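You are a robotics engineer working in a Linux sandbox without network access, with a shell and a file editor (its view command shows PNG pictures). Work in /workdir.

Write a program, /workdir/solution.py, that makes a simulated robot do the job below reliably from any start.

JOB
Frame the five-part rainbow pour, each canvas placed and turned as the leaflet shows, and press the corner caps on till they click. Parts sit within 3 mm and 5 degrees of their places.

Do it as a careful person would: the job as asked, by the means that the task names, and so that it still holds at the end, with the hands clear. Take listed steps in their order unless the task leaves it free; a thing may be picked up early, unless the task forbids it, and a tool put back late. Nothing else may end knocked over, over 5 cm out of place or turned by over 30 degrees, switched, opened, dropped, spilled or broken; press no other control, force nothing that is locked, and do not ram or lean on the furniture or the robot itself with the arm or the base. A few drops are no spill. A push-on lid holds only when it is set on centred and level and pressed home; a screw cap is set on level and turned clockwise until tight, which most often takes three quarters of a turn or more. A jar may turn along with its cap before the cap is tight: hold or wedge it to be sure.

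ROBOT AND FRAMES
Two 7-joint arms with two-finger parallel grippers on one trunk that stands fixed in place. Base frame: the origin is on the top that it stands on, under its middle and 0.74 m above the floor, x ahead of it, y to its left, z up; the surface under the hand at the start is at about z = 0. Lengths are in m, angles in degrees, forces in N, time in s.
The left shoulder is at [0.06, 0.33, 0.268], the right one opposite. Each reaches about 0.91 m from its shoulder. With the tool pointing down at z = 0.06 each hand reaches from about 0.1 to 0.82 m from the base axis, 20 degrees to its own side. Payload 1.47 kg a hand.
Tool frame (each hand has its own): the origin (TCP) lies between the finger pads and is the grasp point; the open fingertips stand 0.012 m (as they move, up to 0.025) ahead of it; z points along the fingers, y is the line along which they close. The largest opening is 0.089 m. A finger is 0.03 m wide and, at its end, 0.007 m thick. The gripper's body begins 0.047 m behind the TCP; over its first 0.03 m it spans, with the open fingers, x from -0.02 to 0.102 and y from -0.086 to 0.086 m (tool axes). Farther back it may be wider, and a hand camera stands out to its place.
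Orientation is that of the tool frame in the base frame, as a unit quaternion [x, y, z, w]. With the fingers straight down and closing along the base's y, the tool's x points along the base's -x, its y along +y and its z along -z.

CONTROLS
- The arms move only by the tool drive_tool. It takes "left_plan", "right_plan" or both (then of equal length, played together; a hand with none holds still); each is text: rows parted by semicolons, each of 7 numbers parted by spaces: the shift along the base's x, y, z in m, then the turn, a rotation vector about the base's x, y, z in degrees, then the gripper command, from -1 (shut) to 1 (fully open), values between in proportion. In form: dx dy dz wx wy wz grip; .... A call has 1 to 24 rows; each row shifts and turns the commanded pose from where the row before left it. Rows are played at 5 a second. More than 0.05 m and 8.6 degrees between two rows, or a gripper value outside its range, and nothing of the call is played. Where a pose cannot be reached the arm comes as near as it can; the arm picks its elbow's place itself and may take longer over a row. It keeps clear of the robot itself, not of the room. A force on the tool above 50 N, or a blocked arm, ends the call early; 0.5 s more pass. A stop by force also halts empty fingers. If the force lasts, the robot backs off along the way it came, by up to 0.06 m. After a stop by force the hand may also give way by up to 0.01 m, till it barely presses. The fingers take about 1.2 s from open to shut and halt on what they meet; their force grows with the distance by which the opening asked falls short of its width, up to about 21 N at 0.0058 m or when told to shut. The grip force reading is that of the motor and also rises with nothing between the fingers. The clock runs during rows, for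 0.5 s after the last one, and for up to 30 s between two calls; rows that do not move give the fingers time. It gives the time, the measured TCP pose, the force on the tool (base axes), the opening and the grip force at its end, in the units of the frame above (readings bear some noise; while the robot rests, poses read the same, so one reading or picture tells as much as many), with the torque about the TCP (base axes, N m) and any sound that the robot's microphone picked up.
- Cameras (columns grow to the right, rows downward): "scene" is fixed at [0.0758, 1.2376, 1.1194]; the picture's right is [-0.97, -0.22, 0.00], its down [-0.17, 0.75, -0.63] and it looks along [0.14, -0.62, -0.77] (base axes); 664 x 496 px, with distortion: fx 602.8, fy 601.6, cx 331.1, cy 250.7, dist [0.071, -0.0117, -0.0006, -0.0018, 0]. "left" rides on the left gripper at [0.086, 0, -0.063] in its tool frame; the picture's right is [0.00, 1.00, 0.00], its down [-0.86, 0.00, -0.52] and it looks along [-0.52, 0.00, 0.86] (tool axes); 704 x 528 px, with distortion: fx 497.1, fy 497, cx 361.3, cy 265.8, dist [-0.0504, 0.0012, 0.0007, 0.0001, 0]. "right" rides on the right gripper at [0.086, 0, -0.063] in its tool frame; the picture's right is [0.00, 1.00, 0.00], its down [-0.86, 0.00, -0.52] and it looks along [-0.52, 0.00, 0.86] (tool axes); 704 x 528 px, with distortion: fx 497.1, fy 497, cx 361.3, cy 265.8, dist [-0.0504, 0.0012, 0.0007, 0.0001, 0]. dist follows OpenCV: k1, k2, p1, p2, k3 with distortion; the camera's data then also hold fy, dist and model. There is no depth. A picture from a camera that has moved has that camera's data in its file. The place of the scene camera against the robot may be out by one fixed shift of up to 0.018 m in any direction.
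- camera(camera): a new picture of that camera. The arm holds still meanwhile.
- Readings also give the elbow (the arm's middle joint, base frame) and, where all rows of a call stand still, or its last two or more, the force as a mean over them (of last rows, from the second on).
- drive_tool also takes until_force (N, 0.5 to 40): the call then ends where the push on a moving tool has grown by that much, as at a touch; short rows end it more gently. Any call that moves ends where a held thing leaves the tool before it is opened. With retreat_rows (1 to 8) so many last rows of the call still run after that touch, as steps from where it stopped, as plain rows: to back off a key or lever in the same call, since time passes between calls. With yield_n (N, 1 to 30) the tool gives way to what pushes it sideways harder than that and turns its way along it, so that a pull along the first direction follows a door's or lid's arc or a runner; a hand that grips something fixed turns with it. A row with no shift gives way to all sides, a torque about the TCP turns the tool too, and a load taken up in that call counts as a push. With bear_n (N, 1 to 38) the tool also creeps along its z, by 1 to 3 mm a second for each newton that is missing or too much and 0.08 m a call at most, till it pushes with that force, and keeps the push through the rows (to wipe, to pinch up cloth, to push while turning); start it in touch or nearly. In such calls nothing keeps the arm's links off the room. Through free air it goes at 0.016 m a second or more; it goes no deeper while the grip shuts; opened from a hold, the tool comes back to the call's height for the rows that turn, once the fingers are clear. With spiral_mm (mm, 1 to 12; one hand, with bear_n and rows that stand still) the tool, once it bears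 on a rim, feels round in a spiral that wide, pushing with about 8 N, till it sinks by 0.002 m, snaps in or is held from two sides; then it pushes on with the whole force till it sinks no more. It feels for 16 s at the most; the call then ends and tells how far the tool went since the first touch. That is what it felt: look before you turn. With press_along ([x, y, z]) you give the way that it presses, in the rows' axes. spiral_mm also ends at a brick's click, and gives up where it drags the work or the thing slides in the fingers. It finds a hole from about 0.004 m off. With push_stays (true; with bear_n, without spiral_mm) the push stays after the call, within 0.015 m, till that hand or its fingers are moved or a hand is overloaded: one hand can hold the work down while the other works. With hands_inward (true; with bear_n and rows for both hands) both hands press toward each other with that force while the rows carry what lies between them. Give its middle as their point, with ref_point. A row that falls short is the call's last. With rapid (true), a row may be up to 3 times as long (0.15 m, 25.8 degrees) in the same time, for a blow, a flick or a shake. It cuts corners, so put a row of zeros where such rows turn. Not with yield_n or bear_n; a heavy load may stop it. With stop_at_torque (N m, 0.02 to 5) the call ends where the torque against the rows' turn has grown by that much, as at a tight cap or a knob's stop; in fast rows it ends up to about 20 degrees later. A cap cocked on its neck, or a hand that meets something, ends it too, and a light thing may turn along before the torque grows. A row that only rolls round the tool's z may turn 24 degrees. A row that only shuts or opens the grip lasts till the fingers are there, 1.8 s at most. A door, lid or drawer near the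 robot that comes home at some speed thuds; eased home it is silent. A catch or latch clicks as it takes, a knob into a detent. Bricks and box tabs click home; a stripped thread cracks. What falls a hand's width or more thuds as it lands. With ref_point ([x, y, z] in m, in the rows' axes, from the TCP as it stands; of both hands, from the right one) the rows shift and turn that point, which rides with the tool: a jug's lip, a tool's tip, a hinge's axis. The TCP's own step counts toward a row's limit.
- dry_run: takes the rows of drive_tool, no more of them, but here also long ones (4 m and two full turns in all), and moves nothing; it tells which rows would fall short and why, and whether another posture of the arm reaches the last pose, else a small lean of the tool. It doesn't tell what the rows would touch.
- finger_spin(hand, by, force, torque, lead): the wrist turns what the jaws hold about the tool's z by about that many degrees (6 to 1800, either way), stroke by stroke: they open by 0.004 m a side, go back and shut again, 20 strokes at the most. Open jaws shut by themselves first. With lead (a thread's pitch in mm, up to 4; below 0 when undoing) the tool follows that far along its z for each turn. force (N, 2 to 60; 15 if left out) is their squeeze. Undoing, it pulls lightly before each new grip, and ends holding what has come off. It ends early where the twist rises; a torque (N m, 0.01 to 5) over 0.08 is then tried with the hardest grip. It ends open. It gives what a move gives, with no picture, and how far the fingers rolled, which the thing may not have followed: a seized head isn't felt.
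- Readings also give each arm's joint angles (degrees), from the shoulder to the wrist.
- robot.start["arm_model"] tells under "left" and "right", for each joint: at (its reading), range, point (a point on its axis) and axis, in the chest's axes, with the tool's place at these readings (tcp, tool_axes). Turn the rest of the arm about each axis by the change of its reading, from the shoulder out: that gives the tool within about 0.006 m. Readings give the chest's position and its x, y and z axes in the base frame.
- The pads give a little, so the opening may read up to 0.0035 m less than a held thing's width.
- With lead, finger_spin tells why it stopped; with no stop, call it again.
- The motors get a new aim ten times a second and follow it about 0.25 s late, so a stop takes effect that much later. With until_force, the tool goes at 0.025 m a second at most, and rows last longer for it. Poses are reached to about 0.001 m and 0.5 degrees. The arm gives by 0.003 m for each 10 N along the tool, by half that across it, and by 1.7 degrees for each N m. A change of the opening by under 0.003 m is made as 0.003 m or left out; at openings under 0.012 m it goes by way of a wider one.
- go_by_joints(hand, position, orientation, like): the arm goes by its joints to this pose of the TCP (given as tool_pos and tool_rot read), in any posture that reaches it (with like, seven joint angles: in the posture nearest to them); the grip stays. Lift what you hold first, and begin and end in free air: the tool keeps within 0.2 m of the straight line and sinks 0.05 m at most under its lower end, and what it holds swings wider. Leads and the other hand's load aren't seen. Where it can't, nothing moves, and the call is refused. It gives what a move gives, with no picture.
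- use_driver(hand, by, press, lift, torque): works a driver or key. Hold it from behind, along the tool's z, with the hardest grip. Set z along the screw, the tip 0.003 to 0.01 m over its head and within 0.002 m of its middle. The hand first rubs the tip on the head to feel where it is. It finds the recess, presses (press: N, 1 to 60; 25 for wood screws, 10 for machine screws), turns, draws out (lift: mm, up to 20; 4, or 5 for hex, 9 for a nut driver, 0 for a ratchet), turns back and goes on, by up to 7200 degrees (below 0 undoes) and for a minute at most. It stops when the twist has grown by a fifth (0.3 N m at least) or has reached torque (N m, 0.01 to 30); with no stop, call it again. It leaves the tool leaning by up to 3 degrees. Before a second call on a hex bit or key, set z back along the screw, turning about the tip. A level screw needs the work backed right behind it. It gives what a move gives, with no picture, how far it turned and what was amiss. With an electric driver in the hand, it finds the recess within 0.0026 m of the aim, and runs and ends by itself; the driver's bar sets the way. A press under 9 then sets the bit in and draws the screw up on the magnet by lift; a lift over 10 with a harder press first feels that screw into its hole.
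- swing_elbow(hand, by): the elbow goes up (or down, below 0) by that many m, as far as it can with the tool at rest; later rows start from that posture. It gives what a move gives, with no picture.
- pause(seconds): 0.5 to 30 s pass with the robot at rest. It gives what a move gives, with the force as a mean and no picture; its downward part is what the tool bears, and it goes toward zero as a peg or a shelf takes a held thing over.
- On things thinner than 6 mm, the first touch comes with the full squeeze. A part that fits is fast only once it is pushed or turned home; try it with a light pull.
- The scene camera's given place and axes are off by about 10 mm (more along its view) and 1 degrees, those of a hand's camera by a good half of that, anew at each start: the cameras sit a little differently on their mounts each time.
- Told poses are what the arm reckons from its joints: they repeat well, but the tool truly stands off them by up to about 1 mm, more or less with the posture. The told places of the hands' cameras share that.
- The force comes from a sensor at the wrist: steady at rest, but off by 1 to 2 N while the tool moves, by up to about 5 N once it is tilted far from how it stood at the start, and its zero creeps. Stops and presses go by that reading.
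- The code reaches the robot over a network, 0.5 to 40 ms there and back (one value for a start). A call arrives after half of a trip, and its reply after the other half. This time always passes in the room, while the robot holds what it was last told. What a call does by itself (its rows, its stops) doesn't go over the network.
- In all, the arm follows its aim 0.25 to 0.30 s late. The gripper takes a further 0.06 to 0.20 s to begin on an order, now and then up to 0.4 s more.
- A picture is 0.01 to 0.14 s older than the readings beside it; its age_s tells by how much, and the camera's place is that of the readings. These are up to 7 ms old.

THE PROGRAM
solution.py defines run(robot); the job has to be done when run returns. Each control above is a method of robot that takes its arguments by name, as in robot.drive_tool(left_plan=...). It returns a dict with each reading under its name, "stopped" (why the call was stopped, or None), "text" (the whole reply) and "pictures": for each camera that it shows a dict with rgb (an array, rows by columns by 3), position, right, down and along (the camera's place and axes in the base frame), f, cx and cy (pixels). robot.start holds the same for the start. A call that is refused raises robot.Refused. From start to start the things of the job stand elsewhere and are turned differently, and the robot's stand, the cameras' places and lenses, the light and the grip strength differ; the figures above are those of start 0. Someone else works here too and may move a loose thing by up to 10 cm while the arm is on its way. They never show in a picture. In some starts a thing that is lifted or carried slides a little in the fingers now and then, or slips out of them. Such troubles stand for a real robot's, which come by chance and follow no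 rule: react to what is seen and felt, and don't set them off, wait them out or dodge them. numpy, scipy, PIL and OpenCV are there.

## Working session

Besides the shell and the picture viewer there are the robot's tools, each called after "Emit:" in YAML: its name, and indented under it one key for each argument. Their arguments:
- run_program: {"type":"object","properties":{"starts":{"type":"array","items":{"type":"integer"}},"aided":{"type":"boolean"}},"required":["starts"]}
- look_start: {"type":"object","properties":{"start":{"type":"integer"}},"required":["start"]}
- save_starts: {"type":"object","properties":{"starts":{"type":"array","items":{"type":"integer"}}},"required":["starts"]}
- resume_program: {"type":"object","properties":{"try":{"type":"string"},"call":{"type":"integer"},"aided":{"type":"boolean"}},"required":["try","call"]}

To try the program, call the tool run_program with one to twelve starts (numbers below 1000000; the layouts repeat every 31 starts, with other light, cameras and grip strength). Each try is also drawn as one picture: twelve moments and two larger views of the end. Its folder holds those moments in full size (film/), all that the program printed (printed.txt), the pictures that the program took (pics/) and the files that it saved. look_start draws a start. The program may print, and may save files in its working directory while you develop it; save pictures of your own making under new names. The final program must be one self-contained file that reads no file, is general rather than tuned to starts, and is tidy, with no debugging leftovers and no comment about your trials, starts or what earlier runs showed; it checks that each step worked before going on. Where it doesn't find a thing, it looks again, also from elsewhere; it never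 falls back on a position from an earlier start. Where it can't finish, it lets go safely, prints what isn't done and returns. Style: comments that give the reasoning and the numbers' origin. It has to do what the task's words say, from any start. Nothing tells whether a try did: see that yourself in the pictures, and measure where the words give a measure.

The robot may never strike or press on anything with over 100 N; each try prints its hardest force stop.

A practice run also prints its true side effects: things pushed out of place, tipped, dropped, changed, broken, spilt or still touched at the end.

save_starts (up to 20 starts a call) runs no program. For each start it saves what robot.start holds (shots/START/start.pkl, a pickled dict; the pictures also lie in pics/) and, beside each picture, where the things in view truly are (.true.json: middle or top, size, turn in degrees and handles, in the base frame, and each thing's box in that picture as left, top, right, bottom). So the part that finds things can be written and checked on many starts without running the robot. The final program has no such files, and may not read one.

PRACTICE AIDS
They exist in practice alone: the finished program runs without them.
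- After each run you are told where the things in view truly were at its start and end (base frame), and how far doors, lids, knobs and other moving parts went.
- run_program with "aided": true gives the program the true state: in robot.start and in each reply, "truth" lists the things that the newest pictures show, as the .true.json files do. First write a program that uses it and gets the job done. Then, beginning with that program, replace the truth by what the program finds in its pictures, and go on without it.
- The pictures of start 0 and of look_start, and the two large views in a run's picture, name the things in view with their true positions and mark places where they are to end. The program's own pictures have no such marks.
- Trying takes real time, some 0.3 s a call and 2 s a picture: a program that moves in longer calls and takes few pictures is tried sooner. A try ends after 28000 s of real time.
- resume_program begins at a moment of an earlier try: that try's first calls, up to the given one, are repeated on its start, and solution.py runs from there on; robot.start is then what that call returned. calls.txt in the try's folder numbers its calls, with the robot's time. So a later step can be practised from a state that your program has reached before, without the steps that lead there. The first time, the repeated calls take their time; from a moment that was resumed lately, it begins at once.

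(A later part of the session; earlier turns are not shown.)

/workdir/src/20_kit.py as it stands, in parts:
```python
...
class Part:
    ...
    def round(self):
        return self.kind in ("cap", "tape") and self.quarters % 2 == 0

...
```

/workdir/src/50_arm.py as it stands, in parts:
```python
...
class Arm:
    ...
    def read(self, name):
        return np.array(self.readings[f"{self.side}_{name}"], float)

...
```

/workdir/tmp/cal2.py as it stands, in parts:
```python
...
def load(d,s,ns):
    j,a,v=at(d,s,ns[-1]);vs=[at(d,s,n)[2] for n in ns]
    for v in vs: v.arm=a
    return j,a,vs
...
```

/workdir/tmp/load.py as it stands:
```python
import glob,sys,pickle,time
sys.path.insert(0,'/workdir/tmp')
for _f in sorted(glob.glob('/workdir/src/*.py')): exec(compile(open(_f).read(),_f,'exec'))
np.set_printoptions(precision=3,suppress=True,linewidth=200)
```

```bash
cd /workdir && cat src/30_body.py
```

```text
# ---------------------------------------------------------------- the robot's body
# Link offsets and joint ranges are those of robot.start["arm_model"]; the ranges are 5 degrees
# short of the true ones, so that a straight stroke from a planned posture still has room.

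UPPER_ARM = np.array([0.0525, 0, 0.293])
FOREARM = np.array([-0.0775, 0, 0.3425])
WRIST = np.array([-0.076, 0, 0.247])
RANGES = DEG * np.array([(-170, 170), (-111, 113), (-170, 170), (32, 176), (-170, 170),
                         (-90, 173), (-170, 170)])

# Balls (x, y, z, radius) that cover each link of the right arm, as its pictures show it.
# The left arm is its mirror image.
LINK_BALLS = [np.array(balls) for balls in (
    [(0, 0, -.07, .048), (0, 0, 0, .05), (0, .04, 0, .05)],
    [(0, .075, 0, .05), (0, .07, .06, .04), (0, .04, .115, .045), (0, 0, .16, .047)],
    [(-.05, 0, -.08, .047), (-.025, 0, -.04, .047), (0, 0, 0, .05), (0, -.035, 0, .048)],
    [(0, -.065, 0, .045), (-.03, -.065, .05, .038), (-.06, -.04, .1, .042), (-.0775, 0, .15, .045)],
    [(0, 0, -.14, .043), (0, .02, -.09, .042), (0, .055, -.05, .036), (0, .06, 0, .04)],
    [(0, 0, 0, .044), (0, -.03, 0, .042), (-.076, 0, -.02, .042), (-.076, 0, .03, .042),
     (-.076, 0, .08, .042)],
    [(0, 0, -.125, .043), (0, .029, -.09, .036), (0, -.029, -.09, .036), (.055, 0, -.11, .016),
     (.09, 0, -.075, .024)])]
RADII = np.append(np.concatenate(LINK_BALLS)[:, 3], (.024, .024, .018, .018))  # knuckles, fingers
NEAR_SHOULDER, NEAR_HAND = slice(0, 7), slice(17, None)

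# What never moves, as upright cylinders (x, y, radius, foot, top): the two arms' columns; the
# mast's foot, its bracket, the mast, which leans back a little, and its head.
POSTS = np.array([(.06, .33, .066, 0, .2), (.06, -.33, .066, 0, .2), (0, 0, .047, 0, .1),
                  (.04, 0, .033, .08, .125), (-.06, 0, .04, .08, .15), (0, 0, .025, .1, .35),
                  (-.015, 0, .03, .35, .9), (0, 0, .12, .88, 1.3)])
BASES = np.array([(0.06, 0.33), (0.06, -0.33)])

OPEN = 0.0889
FINGERS_DOWN = rot(1, np.pi)
MOUNT = pose((0.086, 0, -0.063), rot(1, -31.14 * DEG) @ rot(2, 90 * DEG))  # camera on the tool


def fingertip(opening):
    """How far the tips stand ahead of the TCP: the fingers swing on links 55 mm long."""
    return np.sqrt(0.055 ** 2 - (0.0355 - (OPEN - opening) / 2) ** 2) - 0.030


def fingers(opening):
    """Both fingers in the tool's frame; they thicken in two steps from the tip up."""
    tip = fingertip(opening)
    return Shape([((0, s * (opening + thick) / 2, tip - (low + high) / 2),
                   (0.015, thick / 2, (high - low) / 2), 0) for s in (-1, 1)
                  for low, high, thick in ((0, .017, .007), (.017, .036, .013), (.036, .07, .03))])


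class Chain:
    """Kinematics of one arm. A posture is its 7 joint angles; most methods take many at once."""

    def __init__(self, side):
        self.outward = 1 if side == "left" else -1
        self.shoulder = np.array([0.06, 0.33 * self.outward, 0.268])
        self.signs = np.array([-self.outward, 1] * 3 + [-self.outward])  # posture to readings

    def links(self, q):
        place, turn, out = self.shoulder + 0 * q[..., :3], np.eye(3), []
        for k, offset in enumerate((0, 0, UPPER_ARM, 0, FOREARM, 0, WRIST)):
            before, turn = turn, turn @ rot(2 - k % 2, q[..., k] + np.pi * (k == 6))
            if k in (2, 4, 6):
                place = place + (turn if k == 2 else before) @ offset
            out.append((place, turn))
        return out

    def tool(self, q):
        return pose(*self.links(q)[-1])

    def balls(self, q, opening, load=()):
        """Centres of the balls that cover the arm, followed by the points of what it holds."""
        jaws = [(0, s * (opening / 2 + out), z) for out, z in ((.018, -.055), (.008, -.015))
                for s in (-1, 1)]
        local = [b[:, :3] * (1, -self.outward, 1) for b in LINK_BALLS]
        local[-1] = np.vstack([local[-1], jaws, np.reshape(load, (-1, 3))])
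        return np.concatenate([place[..., None, :] + points @ np.swapaxes(turn, -1, -2)
                               for (place, turn), points in zip(self.links(q), local)], -2)

    def postures(self, tool):
        """Postures that reach a pose, the easiest first.

        With joint 7 given, the wrist's place is known, its distance from the shoulder gives the
        elbow's bend, and the forearm has to stand square to joint 6. Joint 7 is stepped round
        from where the arm lies in one upright plane.
        """
        square = tool[:3, :3].T @ np.cross(UP, tool[:3, 3] - self.shoulder)
        steps = np.concatenate([np.arange(-180, 180, 4.0), (-2, -1, 1, 2, 178, 179, -179, -178)])
        q7 = wrap(np.arctan2(-square[0], -square[1]) + steps * DEG)
        hand = tool[:3, :3] @ rot(2, -q7 - np.pi)
        wrist = tool[:3, 3] - hand @ WRIST - self.shoulder
        upper, fore, far, line = norm(UPPER_ARM), norm(FOREARM), norm(wrist), unit(wrist)
        straight = np.arctan2(UPPER_ARM[0], UPPER_ARM[2]) - np.arctan2(FOREARM[0], FOREARM[2])
        found = []
        with np.errstate(invalid="ignore", divide="ignore"):  # out of reach gives nan
            q4 = straight + np.arccos((far ** 2 - upper ** 2 - fore ** 2) / (2 * upper * fore))
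            bent = UPPER_ARM + rot(1, q4) @ FOREARM
            lead = np.arctan2(bent[:, 0], bent[:, 2])
            along = np.sum(hand[:, :, 1] * line, 1)
            across = hand[:, :, 1] - along[:, None] * line
            cos = (-along / np.tan(q4 - lead) / norm(across))[:, None]
            for s, t in CORNERS:
                e = cos * unit(across) + s * np.sqrt(1 - cos ** 2) * np.cross(line, unit(across))
                arm = np.stack([e, np.cross(line, e), line], 2) @ rot(1, -lead)
                rest = np.swapaxes(arm @ rot(1, q4), 1, 2) @ hand
                found.append(np.stack([
                    np.arctan2(t * arm[:, 1, 2], t * arm[:, 0, 2]), t * np.arccos(arm[:, 2, 2]),
                    np.arctan2(t * arm[:, 2, 1], -t * arm[:, 2, 0]), q4,
                    np.arctan2(-rest[:, 0, 1], rest[:, 1, 1]),
                    np.arctan2(-rest[:, 2, 0], rest[:, 2, 2]), q7], 1))
            q = np.concatenate(found)
            q = q[((q > RANGES[:, 0]) & (q < RANGES[:, 1])).all(1)]
        return q[np.argsort(strain(q))]


def strain(q):
    """How awkward a posture is: 0 for an arm in one upright plane, far from its joints' ends."""
    room = np.minimum(q - RANGES[:, 0], RANGES[:, 1] - q)
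    return (q[..., 2] ** 2 + 0.4 * q[..., 4] ** 2 + 0.03 * q[..., 0] ** 2
            + 4 * np.sum(np.maximum(0.3 - room, 0) ** 2, -1))


COMPASS = rot(2, np.arange(24) * 15 * DEG)[:, :2, 0]
OWN_ROOM = 0.33 * np.abs(COMPASS[:, 1]) + 0.375  # what the arms take up, folded and at rest


class Room:
    """What the arms have to keep off.

    Walls are not looked for. The arms keep within their own room and close to whatever has been
    seen to stand on the table: within 0.15 m, and toward the leaflet's back, where a wall is to be
    expected, within the 0.07 m that a hand needs.
    """

    def __init__(self):
        self.leaflet = None  # its pose: x along its face, y to its back
        self.seen, self.margin = np.zeros(len(COMPASS)), 0.07  # in each direction of the compass

    def widen(self, places):
        self.seen = np.maximum(self.seen, (np.array(places)[:, :2] @ COMPASS.T).max(0))

    def set_leaflet(self, place):
        self.leaflet = place
        self.margin = np.where(COMPASS @ place[:2, 1] > np.cos(30 * DEG), 0.07, 0.15)
        self.widen(carry(place, grid(span(LEAFLET[0], 2), 0, 0)))

    def gaps(self, points, unknown=True):
        """Distance of points from the robot's fixed parts and from the leaflet.

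        While the leaflet is unknown, it counts as standing anywhere ahead of the bases.
        """
        p = points[..., None, :]
        aside = norm(p[..., :2] - POSTS[:, :2]) - POSTS[:, 2]
        above = np.maximum(POSTS[:, 3] - p[..., 2], p[..., 2] - POSTS[:, 4])
        gap = np.where((aside > 0) & (above > 0), np.hypot(aside, above),
                       np.maximum(aside, above)).min(-1)
        if self.leaflet is None:
            anywhere = np.maximum(points[..., 2] - LEAFLET[2], 0.28 - points[..., 0])
            return np.minimum(gap, anywhere) if unknown else gap
        x, y, z = np.moveaxis(carry(inv(self.leaflet), points), -1, 0)
        face = z * np.sin(LEAFLET_LEAN) - (y + LEAFLET[1]) * np.cos(LEAFLET_LEAN)
        sides = np.stack([np.abs(x) - LEAFLET[0], np.maximum(face, z - LEAFLET[2])], -1)
        return np.minimum(gap, norm(np.maximum(sides, 0)) + np.minimum(sides.max(-1), 0))

    def beyond(self, points):
        """How far points stand out of the room that is known to be open."""
        return (points[..., :2] @ COMPASS.T - np.maximum(self.seen + self.margin, OWN_ROOM)).max(-1)


# Room between the arm and all else. go_by_joints wants about as much as ROOMY round the robot's
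# own parts; rows get by with less. LEAST is for a part that lies against the robot's feet.
ROOMY, TIGHT, LEAST = 0.036, 0.012, 0.004
APART = 0.03  # between the two arms, the robot's guard wants this much more
CARRY_HEIGHT = 0.056  # the tips and their load pass 10 mm over the finished frame
RISE = 0.065


def over(tool):
    """Where the hand comes down on a pose from: back along its fingers, above carrying height."""
    return tool @ pose((0, 0, RISE / min(tool[2, 2], -0.2)))


class Planner:
    """Postures and paths for one arm, with a given opening and load, while the other rests."""

    def __init__(self, chain, room, other_balls, opening, load=(), refused=()):
        self.chain, self.room, self.other, self.opening = chain, room, other_balls, opening
        self.refused = refused
        tips = [(0.015 * i, j * (opening / 2 + 0.007), fingertip(opening)) for i, j in CORNERS]
        self.load = np.vstack([tips, np.reshape(load, (-1, 3))])
        self.radii = np.append(RADII, np.zeros(len(self.load)))

    def slacks(self, q, floor, clear):
        """The room to spare in each posture, by kind; below 0, something is too close.

        The kinds: mast and leaflet, its own shoulder, the other arm, walls, the far side behind
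        the mast, the wrist over its shoulder (where go_by_joints is apt to swing into another
        posture), the links over the table, and the tips and their load over a given floor.
        """
        balls, radii = self.chain.balls(q, self.opening, self.load), self.radii
        moving, size = balls[:, 3:], radii[3:]  # the first link only turns on its column
        own = norm(balls[:, NEAR_HAND, None] - balls[:, None, NEAR_SHOULDER])
        squares = (np.sum(moving ** 2, 2)[..., None] + np.sum(self.other ** 2, 1)
                   - 2 * moving @ self.other.T)
        wrist = balls[:, NEAR_HAND.start] - self.chain.shoulder
        return np.stack([
            (self.room.gaps(moving[:, 2:]) - size[2:]).min(1) - clear,
            (own - radii[NEAR_HAND, None] - radii[NEAR_SHOULDER]).min((1, 2)) - clear,
            (np.sqrt(np.abs(squares)) - size[:, None] - RADII).min((1, 2)) - clear - APART,
            -(self.room.beyond(moving) + size).max(1),
            np.maximum(moving[..., 0] + 0.02, moving[..., 1] * self.chain.outward - 0.05).min(1),
            np.sum(wrist * rot(2, q[:, 0])[..., 0], 1) - 0.04,
            (moving[..., 2] - size)[:, :len(RADII) - 7].min(1) - min(floor + 0.024, CARRY_HEIGHT),
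            balls[:, len(RADII):, 2].min(1) - floor], 1)

    def slack(self, q, floor, clear=TIGHT):
        return self.slacks(q, floor, clear).min(1)

    def posture(self, tool, floor=CARRY_HEIGHT, clear=TIGHT, near=None):
        """The easiest free posture for a pose, or the one next to a given posture; else None."""
        q = self.chain.postures(tool)
        for refused in self.refused:
            q = q[np.abs(q - refused).max(1) > 12 * DEG]
        if near is not None:
            far = np.abs(q - near).max(1)
            q = q[np.argsort(far)][:min(3, np.sum(far < 35 * DEG))]
        for batch in np.split(q, (6, 40)):
            if len(batch):
                free = batch[self.slack(batch, floor, clear) > 0]
                if len(free):
                    return free[np.argmin(self.cost(free))]
        return None

    def cost(self, q):
        room = self.slacks(q, 0, 0)[:, :3].min(1)
        return strain(q) + 90 * np.maximum(ROOMY - room, 0) + 1500 * np.maximum(TIGHT - room, 0)

    def stroke(self, tool):
        """Posture over a pose and cost for coming down on it from there, or None."""
        bare = Planner(self.chain, self.room, self.other, self.opening, (), self.refused)
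        low = bare.posture(tool, -4 * MM, LEAST)  # down there, the load is in a place of its own
        high = None if low is None else self.posture(over(tool), clear=LEAST, near=low)
        if high is None:
            return None
        return high, self.cost(np.array([low, high])).max()

    def free_share(self, a, b, least):
        """How much of the straight run of the joints from a to b leaves the least room asked."""
        steps = 1 + int(np.abs(b - a).max() / (2.5 * DEG))
        free = (self.slacks(np.linspace(a, b, steps + 1), CARRY_HEIGHT, 0) > least).all(1)
        return 1 if free.all() else max(np.argmin(free) - 1, 0) / steps

    def least_room(self, ends, clear):
        """The room that a path has to leave; between tight ends, it may be as tight as they are."""
        slacks = self.slacks(np.array(ends), CARRY_HEIGHT, 0).min(0)
        return np.minimum(slacks, clear * (np.arange(len(slacks)) < 3)) - 2 * MM

    def passes_other(self, path):
        """Whether a path comes close to the other arm."""
        q = np.vstack([np.linspace(a, b, 50) for a, b in zip(path, path[1:])])
        return self.slacks(q, 0, ROOMY)[:, 2].min() < 0

    def path(self, start, goal):
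        """Postures that lead from start to goal, or None: the shortest of a few searches."""
        draw, found = np.random.default_rng(0), []
        for clear, tries in ((ROOMY, 150), (ROOMY, 150), (ROOMY, 150), (ROOMY, 600), (TIGHT, 2500)):
            least = self.least_room([start, goal], clear)
            if self.free_share(start, goal, least) == 1:
                return [start, goal]
            nodes = None if found and tries > 150 else self.join(start, goal, least, tries, draw)
            if nodes:
                found.append(self.shortened(nodes, least))
        return min(found, key=self.length, default=None)

    def shortened(self, path, least):
        """The path, going on from each posture to the farthest one that a free run leads to."""
        if len(path) <= 2:
            return path
        farthest = next(k for k in range(len(path) - 1, 0, -1)
                        if k == 1 or self.free_share(path[0], path[k], least) == 1)
        return path[:1] + self.shortened(path[farthest:], least)

    def length(self, path):
        places = self.chain.links(np.array(path))[-1][0]
        return np.sum(0.2 + norm(np.diff(path, axis=0)) + 3 * norm(np.diff(places, axis=0)))

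    def skirt(self, path, shunned):
        """The path, or a detour by two places beside it that leads less over shunned ground."""
        def burden(way):
            q = np.vstack([np.linspace(a, b, 12) for a, b in zip(way, way[1:])])
            places = self.chain.links(q)[-1][0]
            return self.length(way) + 30 * norm(np.diff(places, axis=0)) @ shunned(places[1:])

        start, goal, stations = path[0], path[-1], []
        for q in (0.75 * start + 0.25 * goal, 0.25 * start + 0.75 * goal):
            beside = [self.posture(pose(shift) @ self.chain.tool(q), clear=ROOMY, near=q)
                      for shift in grid(span(0.12, 5), span(0.12, 5), 0.005)]
            stations.append([other for other in beside if other is not None])
        least = self.least_room([start, goal], ROOMY)
        ways = [path] + [[start, *two, goal] for two in itertools.product(*stations)]
        return next(way for way in sorted(ways, key=burden) if way is path
                    or all(self.free_share(a, b, least) == 1 for a, b in zip(way, way[1:])))

    def join(self, start, goal, least, tries, draw):
        """Grow a tree of free moves from each end till the two meet. They grow first toward
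        postures above and outward of the ends, then toward ever more scattered ones."""
        hints, lifts = [start, goal], ((0, 0.05), (0.08, 0.05), (0, 0.16), (0.16, 0.16))
        for (out, up), q in itertools.product(lifts, (start, goal)):
            tool = self.chain.tool(q)
            outward = unit((tool[:3, 3] - self.chain.shoulder) * (1, 1, 0))
            others = self.chain.postures(pose(out * outward + up * UP) @ tool)
            hints.append(min(others, key=lambda other, q=q: norm(other - q), default=q))
        hints, trees = np.array(hints), ([[start]], [[goal]])  # a tree is a list of its branches
        for k in range(2, tries):
            a, b = hints[draw.integers(len(hints), size=2)]
            aim = a + draw.random() * (b - a)
            aim = aim + draw.normal(size=7) * draw.random() * min(k / 100, 1.5)
            aim = hints[k] if k < len(hints) else np.clip(aim, *RANGES.T)
            for tree in (trees[k % 2], trees[1 - k % 2]):
                branch = tree[np.argmin(norm(np.array([branch[-1] for branch in tree]) - aim))]
                share = self.free_share(branch[-1], aim, least)
                if share == 0:
                    break
                aim = aim if share == 1 else branch[-1] + 0.7 * share * (aim - branch[-1])
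                tree.append(branch + [aim])
            else:
                if share == 1:
                    return trees[0][-1] + trees[1][-1][-2::-1]
        return None
```

View /workdir/runs/061_start92/film.png

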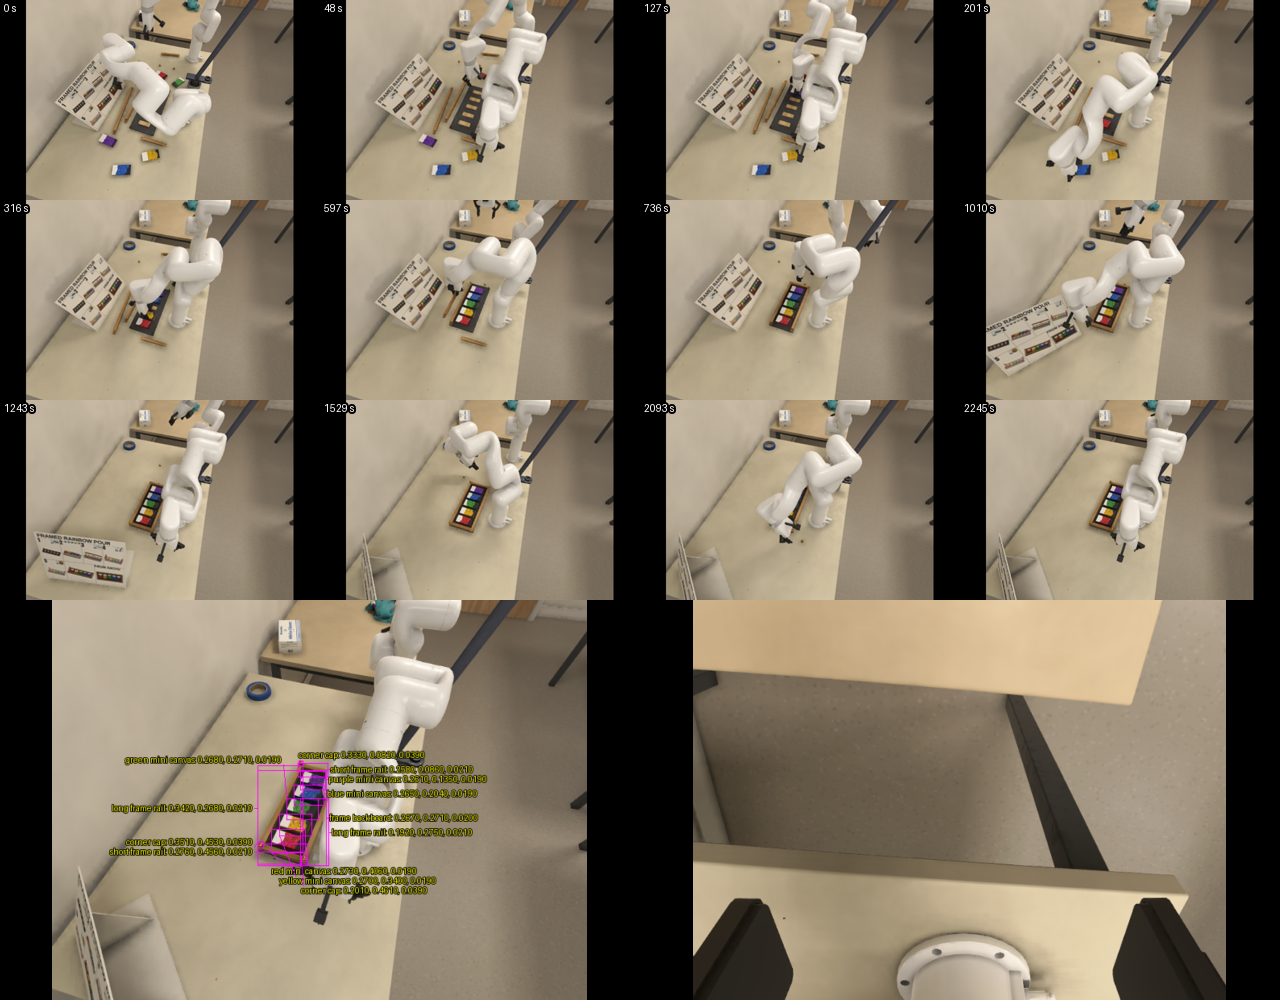

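```bash
cd /workdir && grep -n -i 'leaflet' runs/061_start92/log.txt | head; grep -n -i 'leaflet' src/*.py | cut -c1-170; cat tmp/t8.py; cat tmp/t4.py
```

```text
src/00_head.py:1:"""Frames the rainbow pour in the leaflet's order: canvases, long rails, short rails, corner caps.
src/00_head.py:3:The two hands' cameras find the leaflet, the board and the parts by their colours, and measure them
src/20_kit.py:5:# the right and y up, as the leaflet draws it from above.
src/20_kit.py:7:COLOURS = ("red", "yellow", "green", "blue", "purple")  # the leaflet's order from left to right
src/20_kit.py:15:LEAFLET = np.array([0.21, 0.0965, 0.265])  # half width, half depth and height of its stand
src/20_kit.py:16:LEAFLET_LEAN = 30 * DEG
src/20_kit.py:19:def on_leaflet(x, z):
src/20_kit.py:20:    """Points of the leaflet's leaning face, in the frame of its stand."""
src/20_kit.py:21:    return np.stack(np.broadcast_arrays(x, z * np.tan(LEAFLET_LEAN) - LEAFLET[1], z), -1)
src/20_kit.py:24:LEAFLET_CORNERS = np.vstack([grid(span(LEAFLET[0], 2), span(LEAFLET[1], 2), 0),
src/20_kit.py:25:                             on_leaflet(span(LEAFLET[0], 2), LEAFLET[2])])
src/20_kit.py:113:def leaflet_steps():
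src/20_kit.py:114:    """The seats of the leaflet's steps 2 to 5; within a step their order is free."""
src/30_body.py:133:    seen to stand on the table: within 0.15 m, and toward the leaflet's back, where a wall is to be
src/30_body.py:138:        self.leaflet = None  # its pose: x along its face, y to its back
src/30_body.py:144:    def set_leaflet(self, place):
src/30_body.py:145:        self.leaflet = place
src/30_body.py:147:        self.widen(carry(place, grid(span(LEAFLET[0], 2), 0, 0)))
src/30_body.py:150:        """Distance of points from the robot's fixed parts and from the leaflet.
src/30_body.py:152:        While the leaflet is unknown, it counts as standing anywhere ahead of the bases.
src/30_body.py:159:        if self.leaflet is None:
src/30_body.py:160:            anywhere = np.maximum(points[..., 2] - LEAFLET[2], 0.28 - points[..., 0])
src/30_body.py:162:        x, y, z = np.moveaxis(carry(inv(self.leaflet), points), -1, 0)
src/30_body.py:163:        face = z * np.sin(LEAFLET_LEAN) - (y + LEAFLET[1]) * np.cos(LEAFLET_LEAN)
src/30_body.py:164:        sides = np.stack([np.abs(x) - LEAFLET[0], np.maximum(face, z - LEAFLET[2])], -1)
src/30_body.py:198:        The kinds: mast and leaflet, its own shoulder, the other arm, walls, the far side behind
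src/40_sight.py:51:        """Whether points lie in the picture, with neither robot nor leaflet in front of them."""
src/40_sight.py:269:def leaflet_pattern():
src/40_sight.py:270:    """The two rows of five colours in the leaflet's large drawings (mm on its face)."""
src/40_sight.py:275:            groups.append((PAINTS[colour], on_leaflet(x, z)))
src/40_sight.py:326:def spot_leaflet(view):
src/40_sight.py:327:    """The leaflet's likeliest pose, and how many of the ten colours of its pattern show there.
src/40_sight.py:331:    groups, guesses = leaflet_pattern(), []
src/60_table.py:125:        """Mask of the leaflet and of the known things that have one of these colours."""
src/60_table.py:128:        if self.room.leaflet is not None:
src/60_table.py:129:            solids.append(carry(self.room.leaflet, LEAFLET_CORNERS * (1, 0.85, 1)))
src/60_table.py:224:    def find_leaflet(self, view):
src/60_table.py:225:        """Spot the leaflet. If just one row of colours shows, the other is to its left or right."""
src/60_table.py:226:        place, colours_seen = spot_leaflet(view)
src/60_table.py:229:                view = self.look_at(carry(place, on_leaflet(0.126 + span(half_width, 5), 0.06)), 0.5)
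src/60_table.py:230:                place, colours_seen = spot_leaflet(view) if view else (place, colours_seen)
src/60_table.py:232:            self.room.set_leaflet(place)
src/60_table.py:235:        """Look over the table, outward from a place, till the leaflet and these parts are found.
src/60_table.py:241:            return self.room.leaflet is None or any(p.pose is None for p in wanted)
src/60_table.py:273:                    if self.room.leaflet is None:
src/60_table.py:274:                        self.find_leaflet(view)
src/60_table.py:327:        the robot and the leaflet, or as much as it has now."""
src/70_handling.py:18:# Close to the robot or the leaflet, or to get into a gap, the tool leans about the line along which
src/80_job.py:254:        self.steps = leaflet_steps()
src/80_job.py:259:        """The seats still to be done in the leaflet's earliest unfinished step."""
src/80_job.py:268:        if self.room.leaflet is None:  # till it is found, the hands stay above its height
src/80_job.py:270:                arm.drive(raised(arm.aim, max(LEAFLET[2] + 0.07 - arm.aim[2, 3], 0)), step=0.04)
src/80_job.py:281:        if board.pose is None or self.room.leaflet is None:
src/80_job.py:283:                raise Setback("the board or the leaflet is not to be found")
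src/80_job.py:284:            # The bare board is the same both ways round: its top is the side toward the leaflet's.
src/80_job.py:285:            if not self.table.seated and board.pose[:3, 1] @ self.room.leaflet[:3, 1] < 0:
import pickle,glob,sys,itertools
D='/workdir/runs/%03d_start%s'%(int(sys.argv[1]),sys.argv[2]);seen={}
for n in range(len(glob.glob(D+'/v*.pkl'))):
    r,l=pickle.load(open(f'{D}/v{n}.pkl','rb'))
    for t in r['truth']:
        if sys.argv[3] in t['name']: seen.setdefault(tuple(round(c,2) for c in t['centre'])+(t.get('tilt'),),[]).append(n)
for k,v in seen.items(): print(k,len(v),v[:14])
import sys;sys.path.insert(0,'/workdir/tmp');exec(open('/workdir/tmp/off.py').read());U=spread(1,1,1,1,1,1)
import os,re
np.set_printoptions(precision=2,suppress=True,linewidth=200)
def mnt(m): return np.concatenate(between(np.eye(4),inv(MOUNT)@m))/U
E0=View.edges
def E1(self,pixels,normals,reach,G=2.2):
    image = cv2.GaussianBlur((self.rgb.astype(np.float32)/255)**G, (0, 0), 0.6)
    steps = np.arange(-reach - 1.5, reach + 1.6, 0.5)
    line = pixels[:, None] + steps[:, None] * normals[:, None]
    aside = normals[:, None, ::-1] * (1, -1)
    profile = sum(cv2.remap(image, (line + k * aside).astype(np.float32), None, cv2.INTER_CUBIC) for k in (-1.5, 0, 1.5)) / 3
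    lv=255*np.maximum(profile,0)**(1/G)
    slope = norm(profile[:, 2:] - profile[:, :-2])
    before, here, after = slope[:, :-2], slope[:, 1:-1], slope[:, 2:]
    peak = (here > before) & (here >= after) & self.lookup(self.framed, line[:, 2:-2])
    place = steps[2:-2] + 0.25 * (before - after) / np.minimum(before - 2 * here + after, -1e-9)
    height = np.maximum(norm(lv[:,3:-1]-lv[:,1:-3]) - 2.5, 0) * peak
    best = np.argsort(-height, 1)[:, :4]
    height = np.take_along_axis(height, best, 1)
    return np.take_along_axis(place * peak, best, 1), height / (height + 6)
def info(D):
    N=len(glob.glob(D+'/v*.pkl'));out=[]
    for n in range(N):
        r,l=pickle.load(open(f'{D}/v{n}.pkl','rb'));st=l['state'];out.append((list(r['pictures'])[0],[a['calibrated'] for a in st['arms']]))
        if st['surveyed']: break
    return out,[a['mount'] for a in pickle.load(open(f'{D}/v{N-1}.pkl','rb'))[1]['state']['arms']]
if __name__=='__main__':
  for D in sorted(glob.glob('/workdir/runs/0%s_start*'%sys.argv[1])):
    d,s=map(int,re.findall(r'(\d+)_start(\d+)',D)[0]);I,final=info(D)
    for k,side in enumerate(('left','right')):
        e=next(n for n,(h,c) in enumerate(I) if c[k]);ns=[n for n in range(e-5,e) if I[n][0]==side]
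        j,a,_=at(d,s,ns[-1]);vs=[at(d,s,n)[2] for n in ns];T=j.table;b0=T.board.pose;o=[]
        for v in vs: v.arm=a
        for E,roll in ((E0,0),(E0,.5),(E1,0),(E1,.5)):
            View.edges=E;a.mount=MOUNT.copy();T.board.pose=b0
            for scale in (1,1,.5):
                r=T.measure(T.board,vs,scale*spread(5,5,yaw=1),mount_leeway=scale*spread(4,4,8,.5,.5,roll));a.mount=a.mount@r.mount;T.board.pose=r.pose
            o.append('%.2f z%5.1f r%5.2f'%(r.share,*mnt(a.mount)[[2,5]]))
        print(d,s,side[0],' | '.join(o),'final roll %5.2f'%mnt(final[k])[5],flush=True)
```

```bash
cd /workdir && cat tmp/e_job.py tmp/e_slip.py
```

```text
_run=run;_init=Job.__init__;_adv=Job.advance;STATES={}
def init(j,robot):
    import glob
    _init(j,robot);JOB[:]=[j]
    if robot.start['clock']>1:  # resumed: newest state that was saved at this clock and pose
        for f in sorted(glob.glob('/workdir/runs/*/states.pkl'))[::-1]:
            c=[d for (t,l,r),d in pickle.load(open(f,'rb')).items() if abs(t-robot.start['clock'])<15 and norm(np.array(l+r)-(robot.start['left_tool_pos']+robot.start['right_tool_pos']))<.002]
            if c: restore(j,c[-1]);print('resumed from',f);break
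        else: raise SystemExit('no state')
def adv(j):
    l=j.arms[0].readings;STATES[l['clock'],tuple(l['left_tool_pos']),tuple(l['right_tool_pos'])]=dump(j);pickle.dump(STATES,open('states.pkl','wb'))
    trace('advance call',j.arms[0].robot.n,'t',l['clock'])
    try: return _adv(j)
    except (Setback,j.arms[0].robot.Refused): raise
    except Exception:
        import traceback,sys;traceback.print_exc(file=sys.stdout);raise
Job.__init__=init;Job.advance=adv
def run(robot):
    import io,sys,traceback
    out=sys.stdout;sys.stdout=open('log.txt','w',buffering=1);t=time.process_time()
    if 'left_tool_pos' not in robot.start: robot.start=robot.pause(seconds=.5)
    try: _run(Spy(robot))
    except Exception: traceback.print_exc(file=sys.stdout)
    sys.stdout=out;L=[l for l in open('log.txt').read().split('\n') if l and not l.startswith(('   v','   REF','A view'))];print('\n'.join(l[:110] for l in L[-3:]),'cpu %.0f'%(time.process_time()-t))
DROP={'canvas':1,'long rail':1,'short rail':1,'cap':1}
_si=Assembly.set_in;DN=collections.Counter();RNG=[]
def si(h,arm,seat,place):
    p=arm.part
    if DN[p]>=DROP[p.kind]: return _si(h,arm,seat,place)
    if not RNG: RNG.append(np.random.default_rng(int(abs(h.table.board.pose[0,3])*1e7)))
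    DN[p]+=1;g=Grasp(0,inv(arm.hold))
    for _ in range(20):
        k=RNG[0].choice([.2,1]);x,y,w=RNG[0].normal(size=3)*k*(.04,.04,(12 if 'long' in p.kind else 25)*DEG);P=place@flat(x,y,w)
        if h.stroke(arm,p,g,P): break
    h.hover(arm,p,g,P);arm.grip(GRIPS[p.kind].loose);h.latest=None
    raise Setback('DROPPED %s %d %d %d'%(p.name,x/MM,y/MM,w/DEG))
Assembly.set_in=si
```

```bash
cd /workdir && cat tmp/off.py; cat > tmp/t20.py <<'E'
import sys;__name__='x';exec(open('/workdir/tmp/t4.py').read())
D='/workdir/runs/061_start92';prev=None
for n in range(len(glob.glob(D+'/v*.pkl'))):
    r,l=pickle.load(open(f'{D}/v{n}.pkl','rb'))
    t=[(t['name'],np.round(t['centre'],3).tolist(),t.get('turn'),t.get('tilt')) for t in r['truth'] if 'leaf' in t['name']]
    if n==0: print(l['state'].keys(), r['truth'][0])
    if t and t!=prev: print(n,l['clock'],t);prev=t
E
python3 tmp/t20.py | head -30; sed -n 222,345p src/60_table.py
```

```text
exec(open('/workdir/tmp/load.py').read())
from lay import layout
class FA:
    def __init__(s,side): s.side=side;s.mount=MOUNT.copy();s.chain=Chain(side);s.calibrated=False
def mkview(pic,l,arm):
    h=arm.side;arm.pose=pose(l[h+'_tool_pos'],Rotation.from_quat(l[h+'_tool_rot']).as_matrix());arm.width=l[h+'_grip_width'];B=[]
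    for s in('left','right'):
        c=Chain(s);b=list(zip(c.balls(np.array(l[s+'_joint angles'])*DEG*c.signs,l[s+'_grip_width']),RADII));B+=b[:-9] if s==h else b
    return View(pic,arm,B)
def loadview(f,arms):
    r,l=pickle.load(open(f,'rb'));h=list(r['pictures'])[0];return mkview(r['pictures'][h],l,arms[h])
PAL=np.zeros((256,3),'u1')
for i in range(256):
    cs=[c for b,c in((PLAIN,(200,200,200)),(DARK,(70,70,70)),(WOOD,(40,100,170)),(RED,(0,0,255)),(YELLOW,(0,255,255)),(GREEN,(0,200,0)),(BLUE,(255,0,0)),(PURPLE,(200,0,160))) if i&b]
    if cs: PAL[i]=np.mean(cs,0)
def draw(im,v,shape,T,col=(0,255,0)):
    u=outline_in(v,[(shape,np.eye(4))],inv(v.camera)@T,[])[1]
    for p in u: cv2.circle(im,tuple(np.rint(p).astype(int)),1,col,-1)
def sheet(ims,cols,sc,f='/workdir/tmp/a.png'):
    ims=[cv2.resize(i,None,fx=sc,fy=sc,interpolation=cv2.INTER_AREA) for i in ims]
    while len(ims)%cols: ims.append(ims[0]*0)
    cv2.imwrite(f,np.vstack([np.hstack(ims[i:i+cols]) for i in range(0,len(ims),cols)]))
def tname(t): return t['name'].replace(' mini','').replace('frame ','').replace('corner ','').replace('backboard','board').replace('masking ','')
exec(open('/workdir/tmp/dev_head.py').read())
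class NoRobot:
    class Refused(Exception): pass
def at(d,s,n):
    """job and view as they stood at picture n of run d"""
    r,l=pickle.load(open(f'/workdir/runs/{d:03d}_start{s}/v{n}.pkl','rb'));R=NoRobot();R.start=l;R.camera=lambda camera:r
    j=Job(R);restore(j,l['state']);a=[a for a in j.arms if a.side in r['pictures']][0];j.truth=r.get('truth');return j,a,a.look()
def zoom(v,things,c,half=80,sc=4):
    u=np.clip(np.rint(v.pixels(np.array([c]))[0]).astype(int),half,np.array(v.size)-half)-half
    im=cv2.resize(v.rgb[u[1]:u[1]+2*half,u[0]:u[0]+2*half,::-1],None,fx=sc,fy=sc,interpolation=cv2.INTER_CUBIC)
    for p in outline_in(v,things,inv(v.camera),[])[1]: cv2.circle(im,tuple(np.rint((p-u+.5)*sc-.5).astype(int)),1,(0,255,0),-1)
    return im
dict_keys(['parts', 'seated', 'top', 'room', 'surveyed', 'arms', 'seats']) {'name': 'frame backboard', 'centre': [0.258, 0.291, 0.02], 'size': [0.39, 0.168, 0.039], 'yaw': -93.0, 'tilt': 0, 'foot_top_z': [0.0, 0.039]}
2 8.7 [('frame leaflet', [0.625, 0.342, 0.133], None, 0)]
129 781.3 [('frame leaflet', [0.516, 0.696, 0.133], None, 0)]
133 810.7 [('frame leaflet', [0.57, 0.711, 0.133], None, 0)]
134 816.7 [('frame leaflet', [0.582, 0.71, 0.133], None, 0)]
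137 825.6 [('frame leaflet', [0.49, 0.776, 0.133], None, 0)]
139 876.9 [('frame leaflet', [0.564, 0.737, 0.133], None, 0)]
145 907.5 [('frame leaflet', [0.574, 0.642, 0.133], None, 0)]
147 921.8 [('frame leaflet', [0.576, 0.635, 0.133], None, 0)]
159 998.3 [('frame leaflet', [0.612, 0.546, 0.133], None, 0)]
169 1078.5 [('frame leaflet', [0.514, 0.677, 0.133], None, 0)]
171 1089.3 [('frame leaflet', [0.513, 0.678, 0.133], None, 0)]
172 1091.2 [('frame leaflet', [0.511, 0.68, 0.133], None, 0)]
183 1165.2 [('frame leaflet', [0.459, 0.734, 0.133], None, 0)]
219 1410.5 [('frame leaflet', [0.512, 0.89, 0.133], None, 0)]
272 1699.6 [('frame leaflet', [0.522, 0.888, 0.133], None, 0)]
        return share, quarters, place

    def find_leaflet(self, view):
        """Spot the leaflet. If just one row of colours shows, the other is to its left or right."""
        place, colours_seen = spot_leaflet(view)
        for half_width in (0.2, 0.1):
            if 4 <= colours_seen < 8:
                view = self.look_at(carry(place, on_leaflet(0.126 + span(half_width, 5), 0.06)), 0.5)
                place, colours_seen = spot_leaflet(view) if view else (place, colours_seen)
        if colours_seen >= 8:
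            self.room.set_leaflet(place)

    def search(self, wanted, around=(0.38, 0.1), reuse=False):
        """Look over the table, outward from a place, till the leaflet and these parts are found.

        Patches of a wanted colour are looked at first. A second round looks from closer by and
        from other sides, and each search in vain changes the viewpoints of the next.
        """
        def missing():
            return self.room.leaflet is None or any(p.pose is None for p in wanted)

        earlier, self.views = self.views if reuse else [], []
        for distance, turn in ((0.52 - 0.04 * (self.vain % 3), 0), (0.36, 15)):
            headings = HEADINGS + (turn + 7 * self.vain) * DEG
            unseen = grid(np.arange(-0.3, 0.85, 0.04), span(1.08, 55), 0.01)
            unseen, leads, followed = unseen[self.in_range(unseen, around)], [], [UP]
            while missing():
                unseen = unseen[self.room.gaps(unseen, unknown=False) > 0.01]
                leads = [(part, p) for part, p in leads if self.in_range(p, around)
                         and self.may_lie(part, p) and norm(np.array(followed) - p).min() > 0.05]
                if earlier:
                    view = earlier.pop(0)
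                elif leads:
                    part, place = leads.pop(np.argmin([norm(p[:2] - around) for _, p in leads]))
                    followed.append(place)
                    if part.strayed:
                        self.examine(part, place)
                        continue
                    size = min(part.shape.half.max(), 0.1) + 0.01
                    view = self.look_at(place + grid(span(size, 3), span(size, 3), 0),
                                        distance * (0.6 + 4 * size), headings=headings)
                elif len(unseen):
                    worth = np.exp(-norm(unseen[:, :2] - around) / 0.15)
                    close = norm(unseen[:, None] - unseen) < 0.28 * distance
                    chosen = close[np.argmax(close @ worth)]
                    view = self.look_at(unseen[chosen], distance, headings=headings)
                    unseen = unseen[~chosen]
                else:
                    break
                if view:
                    self.views.append(view)
                    if self.room.leaflet is None:
                        self.find_leaflet(view)
                    leads += self.take_in(view, [self.tape] + wanted)
                    inner = cv2.erode(view.shown.astype(np.uint8), np.ones((41, 41), np.uint8))
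                    steep = unit(view.camera[:3, 3] - unseen)[:, 2] > 0.6
                    unseen = unseen[~(steep & (view.lookup(inner, view.pixels(unseen)) > 0))]
        self.views += earlier
        self.vain += missing()
        return not missing()

    def in_range(self, points, around):
        """Whether places are within reach, and ahead of the mast or near where a search began."""
        return (self.reach(points) < 0.81) & ((points[..., 0] > -0.08)
                                              | (norm(points[..., :2] - around) < 0.3))

    def may_lie(self, part, point):
        """Whether a missing part may be at a place; only a strayed one may touch others."""
        return (part.pose is None and self.room.gaps(point, unknown=False) > 0
                and (part.strayed or self.gaps(point[None])[0] > 0.005))

    def reach(self, points):
        return np.minimum(*(arm.distance(points) for arm in self.arms))

    def gaps(self, points, but=()):
        """Distance of points from the known parts, on the level."""
        gaps = [box_gap(carry(inv(p.pose), points)[:, :2], p.shape.centre[:2], p.shape.half[:2])
                for p in self.known(but)]
        return np.min(gaps + [np.ones(len(points))], 0)

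    def has_room(self, part, place):
        """Whether a part can be laid at a place, with 30 mm round it for the fingers."""
        rim, board = carry(place, part.shape.rim(0.015, 0.01)), self.board
        if board.pose is None:  # it was pushed or moved: most likely by little, at most by 0.1 m
            if box_gap(carry(inv(board.last_seen), rim), 0, board.shape.half).min() < 0.11:
                return False
        return (self.gaps(rim, [part]).min() > 0.03 and self.room.gaps(rim).min() > 0.04
                and self.on_top(rim))

    def over_board(self, points):
        board = self.board
        place = board.last_seen if board.pose is None else board.pose
        return box_gap(carry(inv(place), points)[:, :2], 0, board.shape.half[:2]) < 0.005

    def in_frame(self, part):
        """Whether a cap or a canvas lies on the board, and down among the blocks."""
        return ("rail" not in part.kind and part.pose[2, 3] < BLOCK_TOP - MM
                and self.over_board(carry(part.pose, part.shape.rim(1, 0))).all())

    def on_top(self, points):
        return all(cv2.pointPolygonTest(self.top, (float(x), float(y)), True) > -0.02
                   for x, y, _ in points)

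    def slides_freely(self, shift):
        """Whether the board keeps a finger's room from other parts along a shift, and 8 mm from
        the robot and the leaflet, or as much as it has now."""
        rim = carry(self.board.pose, self.board.shape.rim(0.01, 0.005))
        rims = np.linspace(rim, rim + shift, 2 + int(norm(shift) / 0.01))
        gaps = np.array([(self.gaps(rim, [self.board, *self.seated]).min(),
                          self.room.gaps(rim).min()) for rim in rims])
        return np.all(gaps >= np.minimum(gaps[0], (0.016, 0.008))) and self.on_top(rims[-1])

    def ways_out(self, part):
        """Shifts that free a hemmed-in part and run it into nothing, the most freeing first."""
        points = np.vstack([carry(p.pose, p.shape.skin) for p in self.known([part])])
        points, offers = points[points[:, 2] > part.pose[2, 3] + 5 * MM], []
        ways, half = rot(2, HEADINGS + yaw_of(part.pose))[..., 0], part.shape.half[:2]
        for length, way in itertools.product((0.035, 0.018), ways):
            places = [pose(far * way) @ part.pose for far in np.linspace(0, length, 8)]
            rims = [carry(place, part.shape.rim(0.015, 0.01)) for place in places]
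            gaps = np.array([np.append(box_gap(carry(inv(place), points)[:, :2], 0, half),
                                       self.room.gaps(rim) / 3)
                             for place, rim in zip(places, rims)])
            crowding = np.exp(-gaps / 0.008).sum(1)
```

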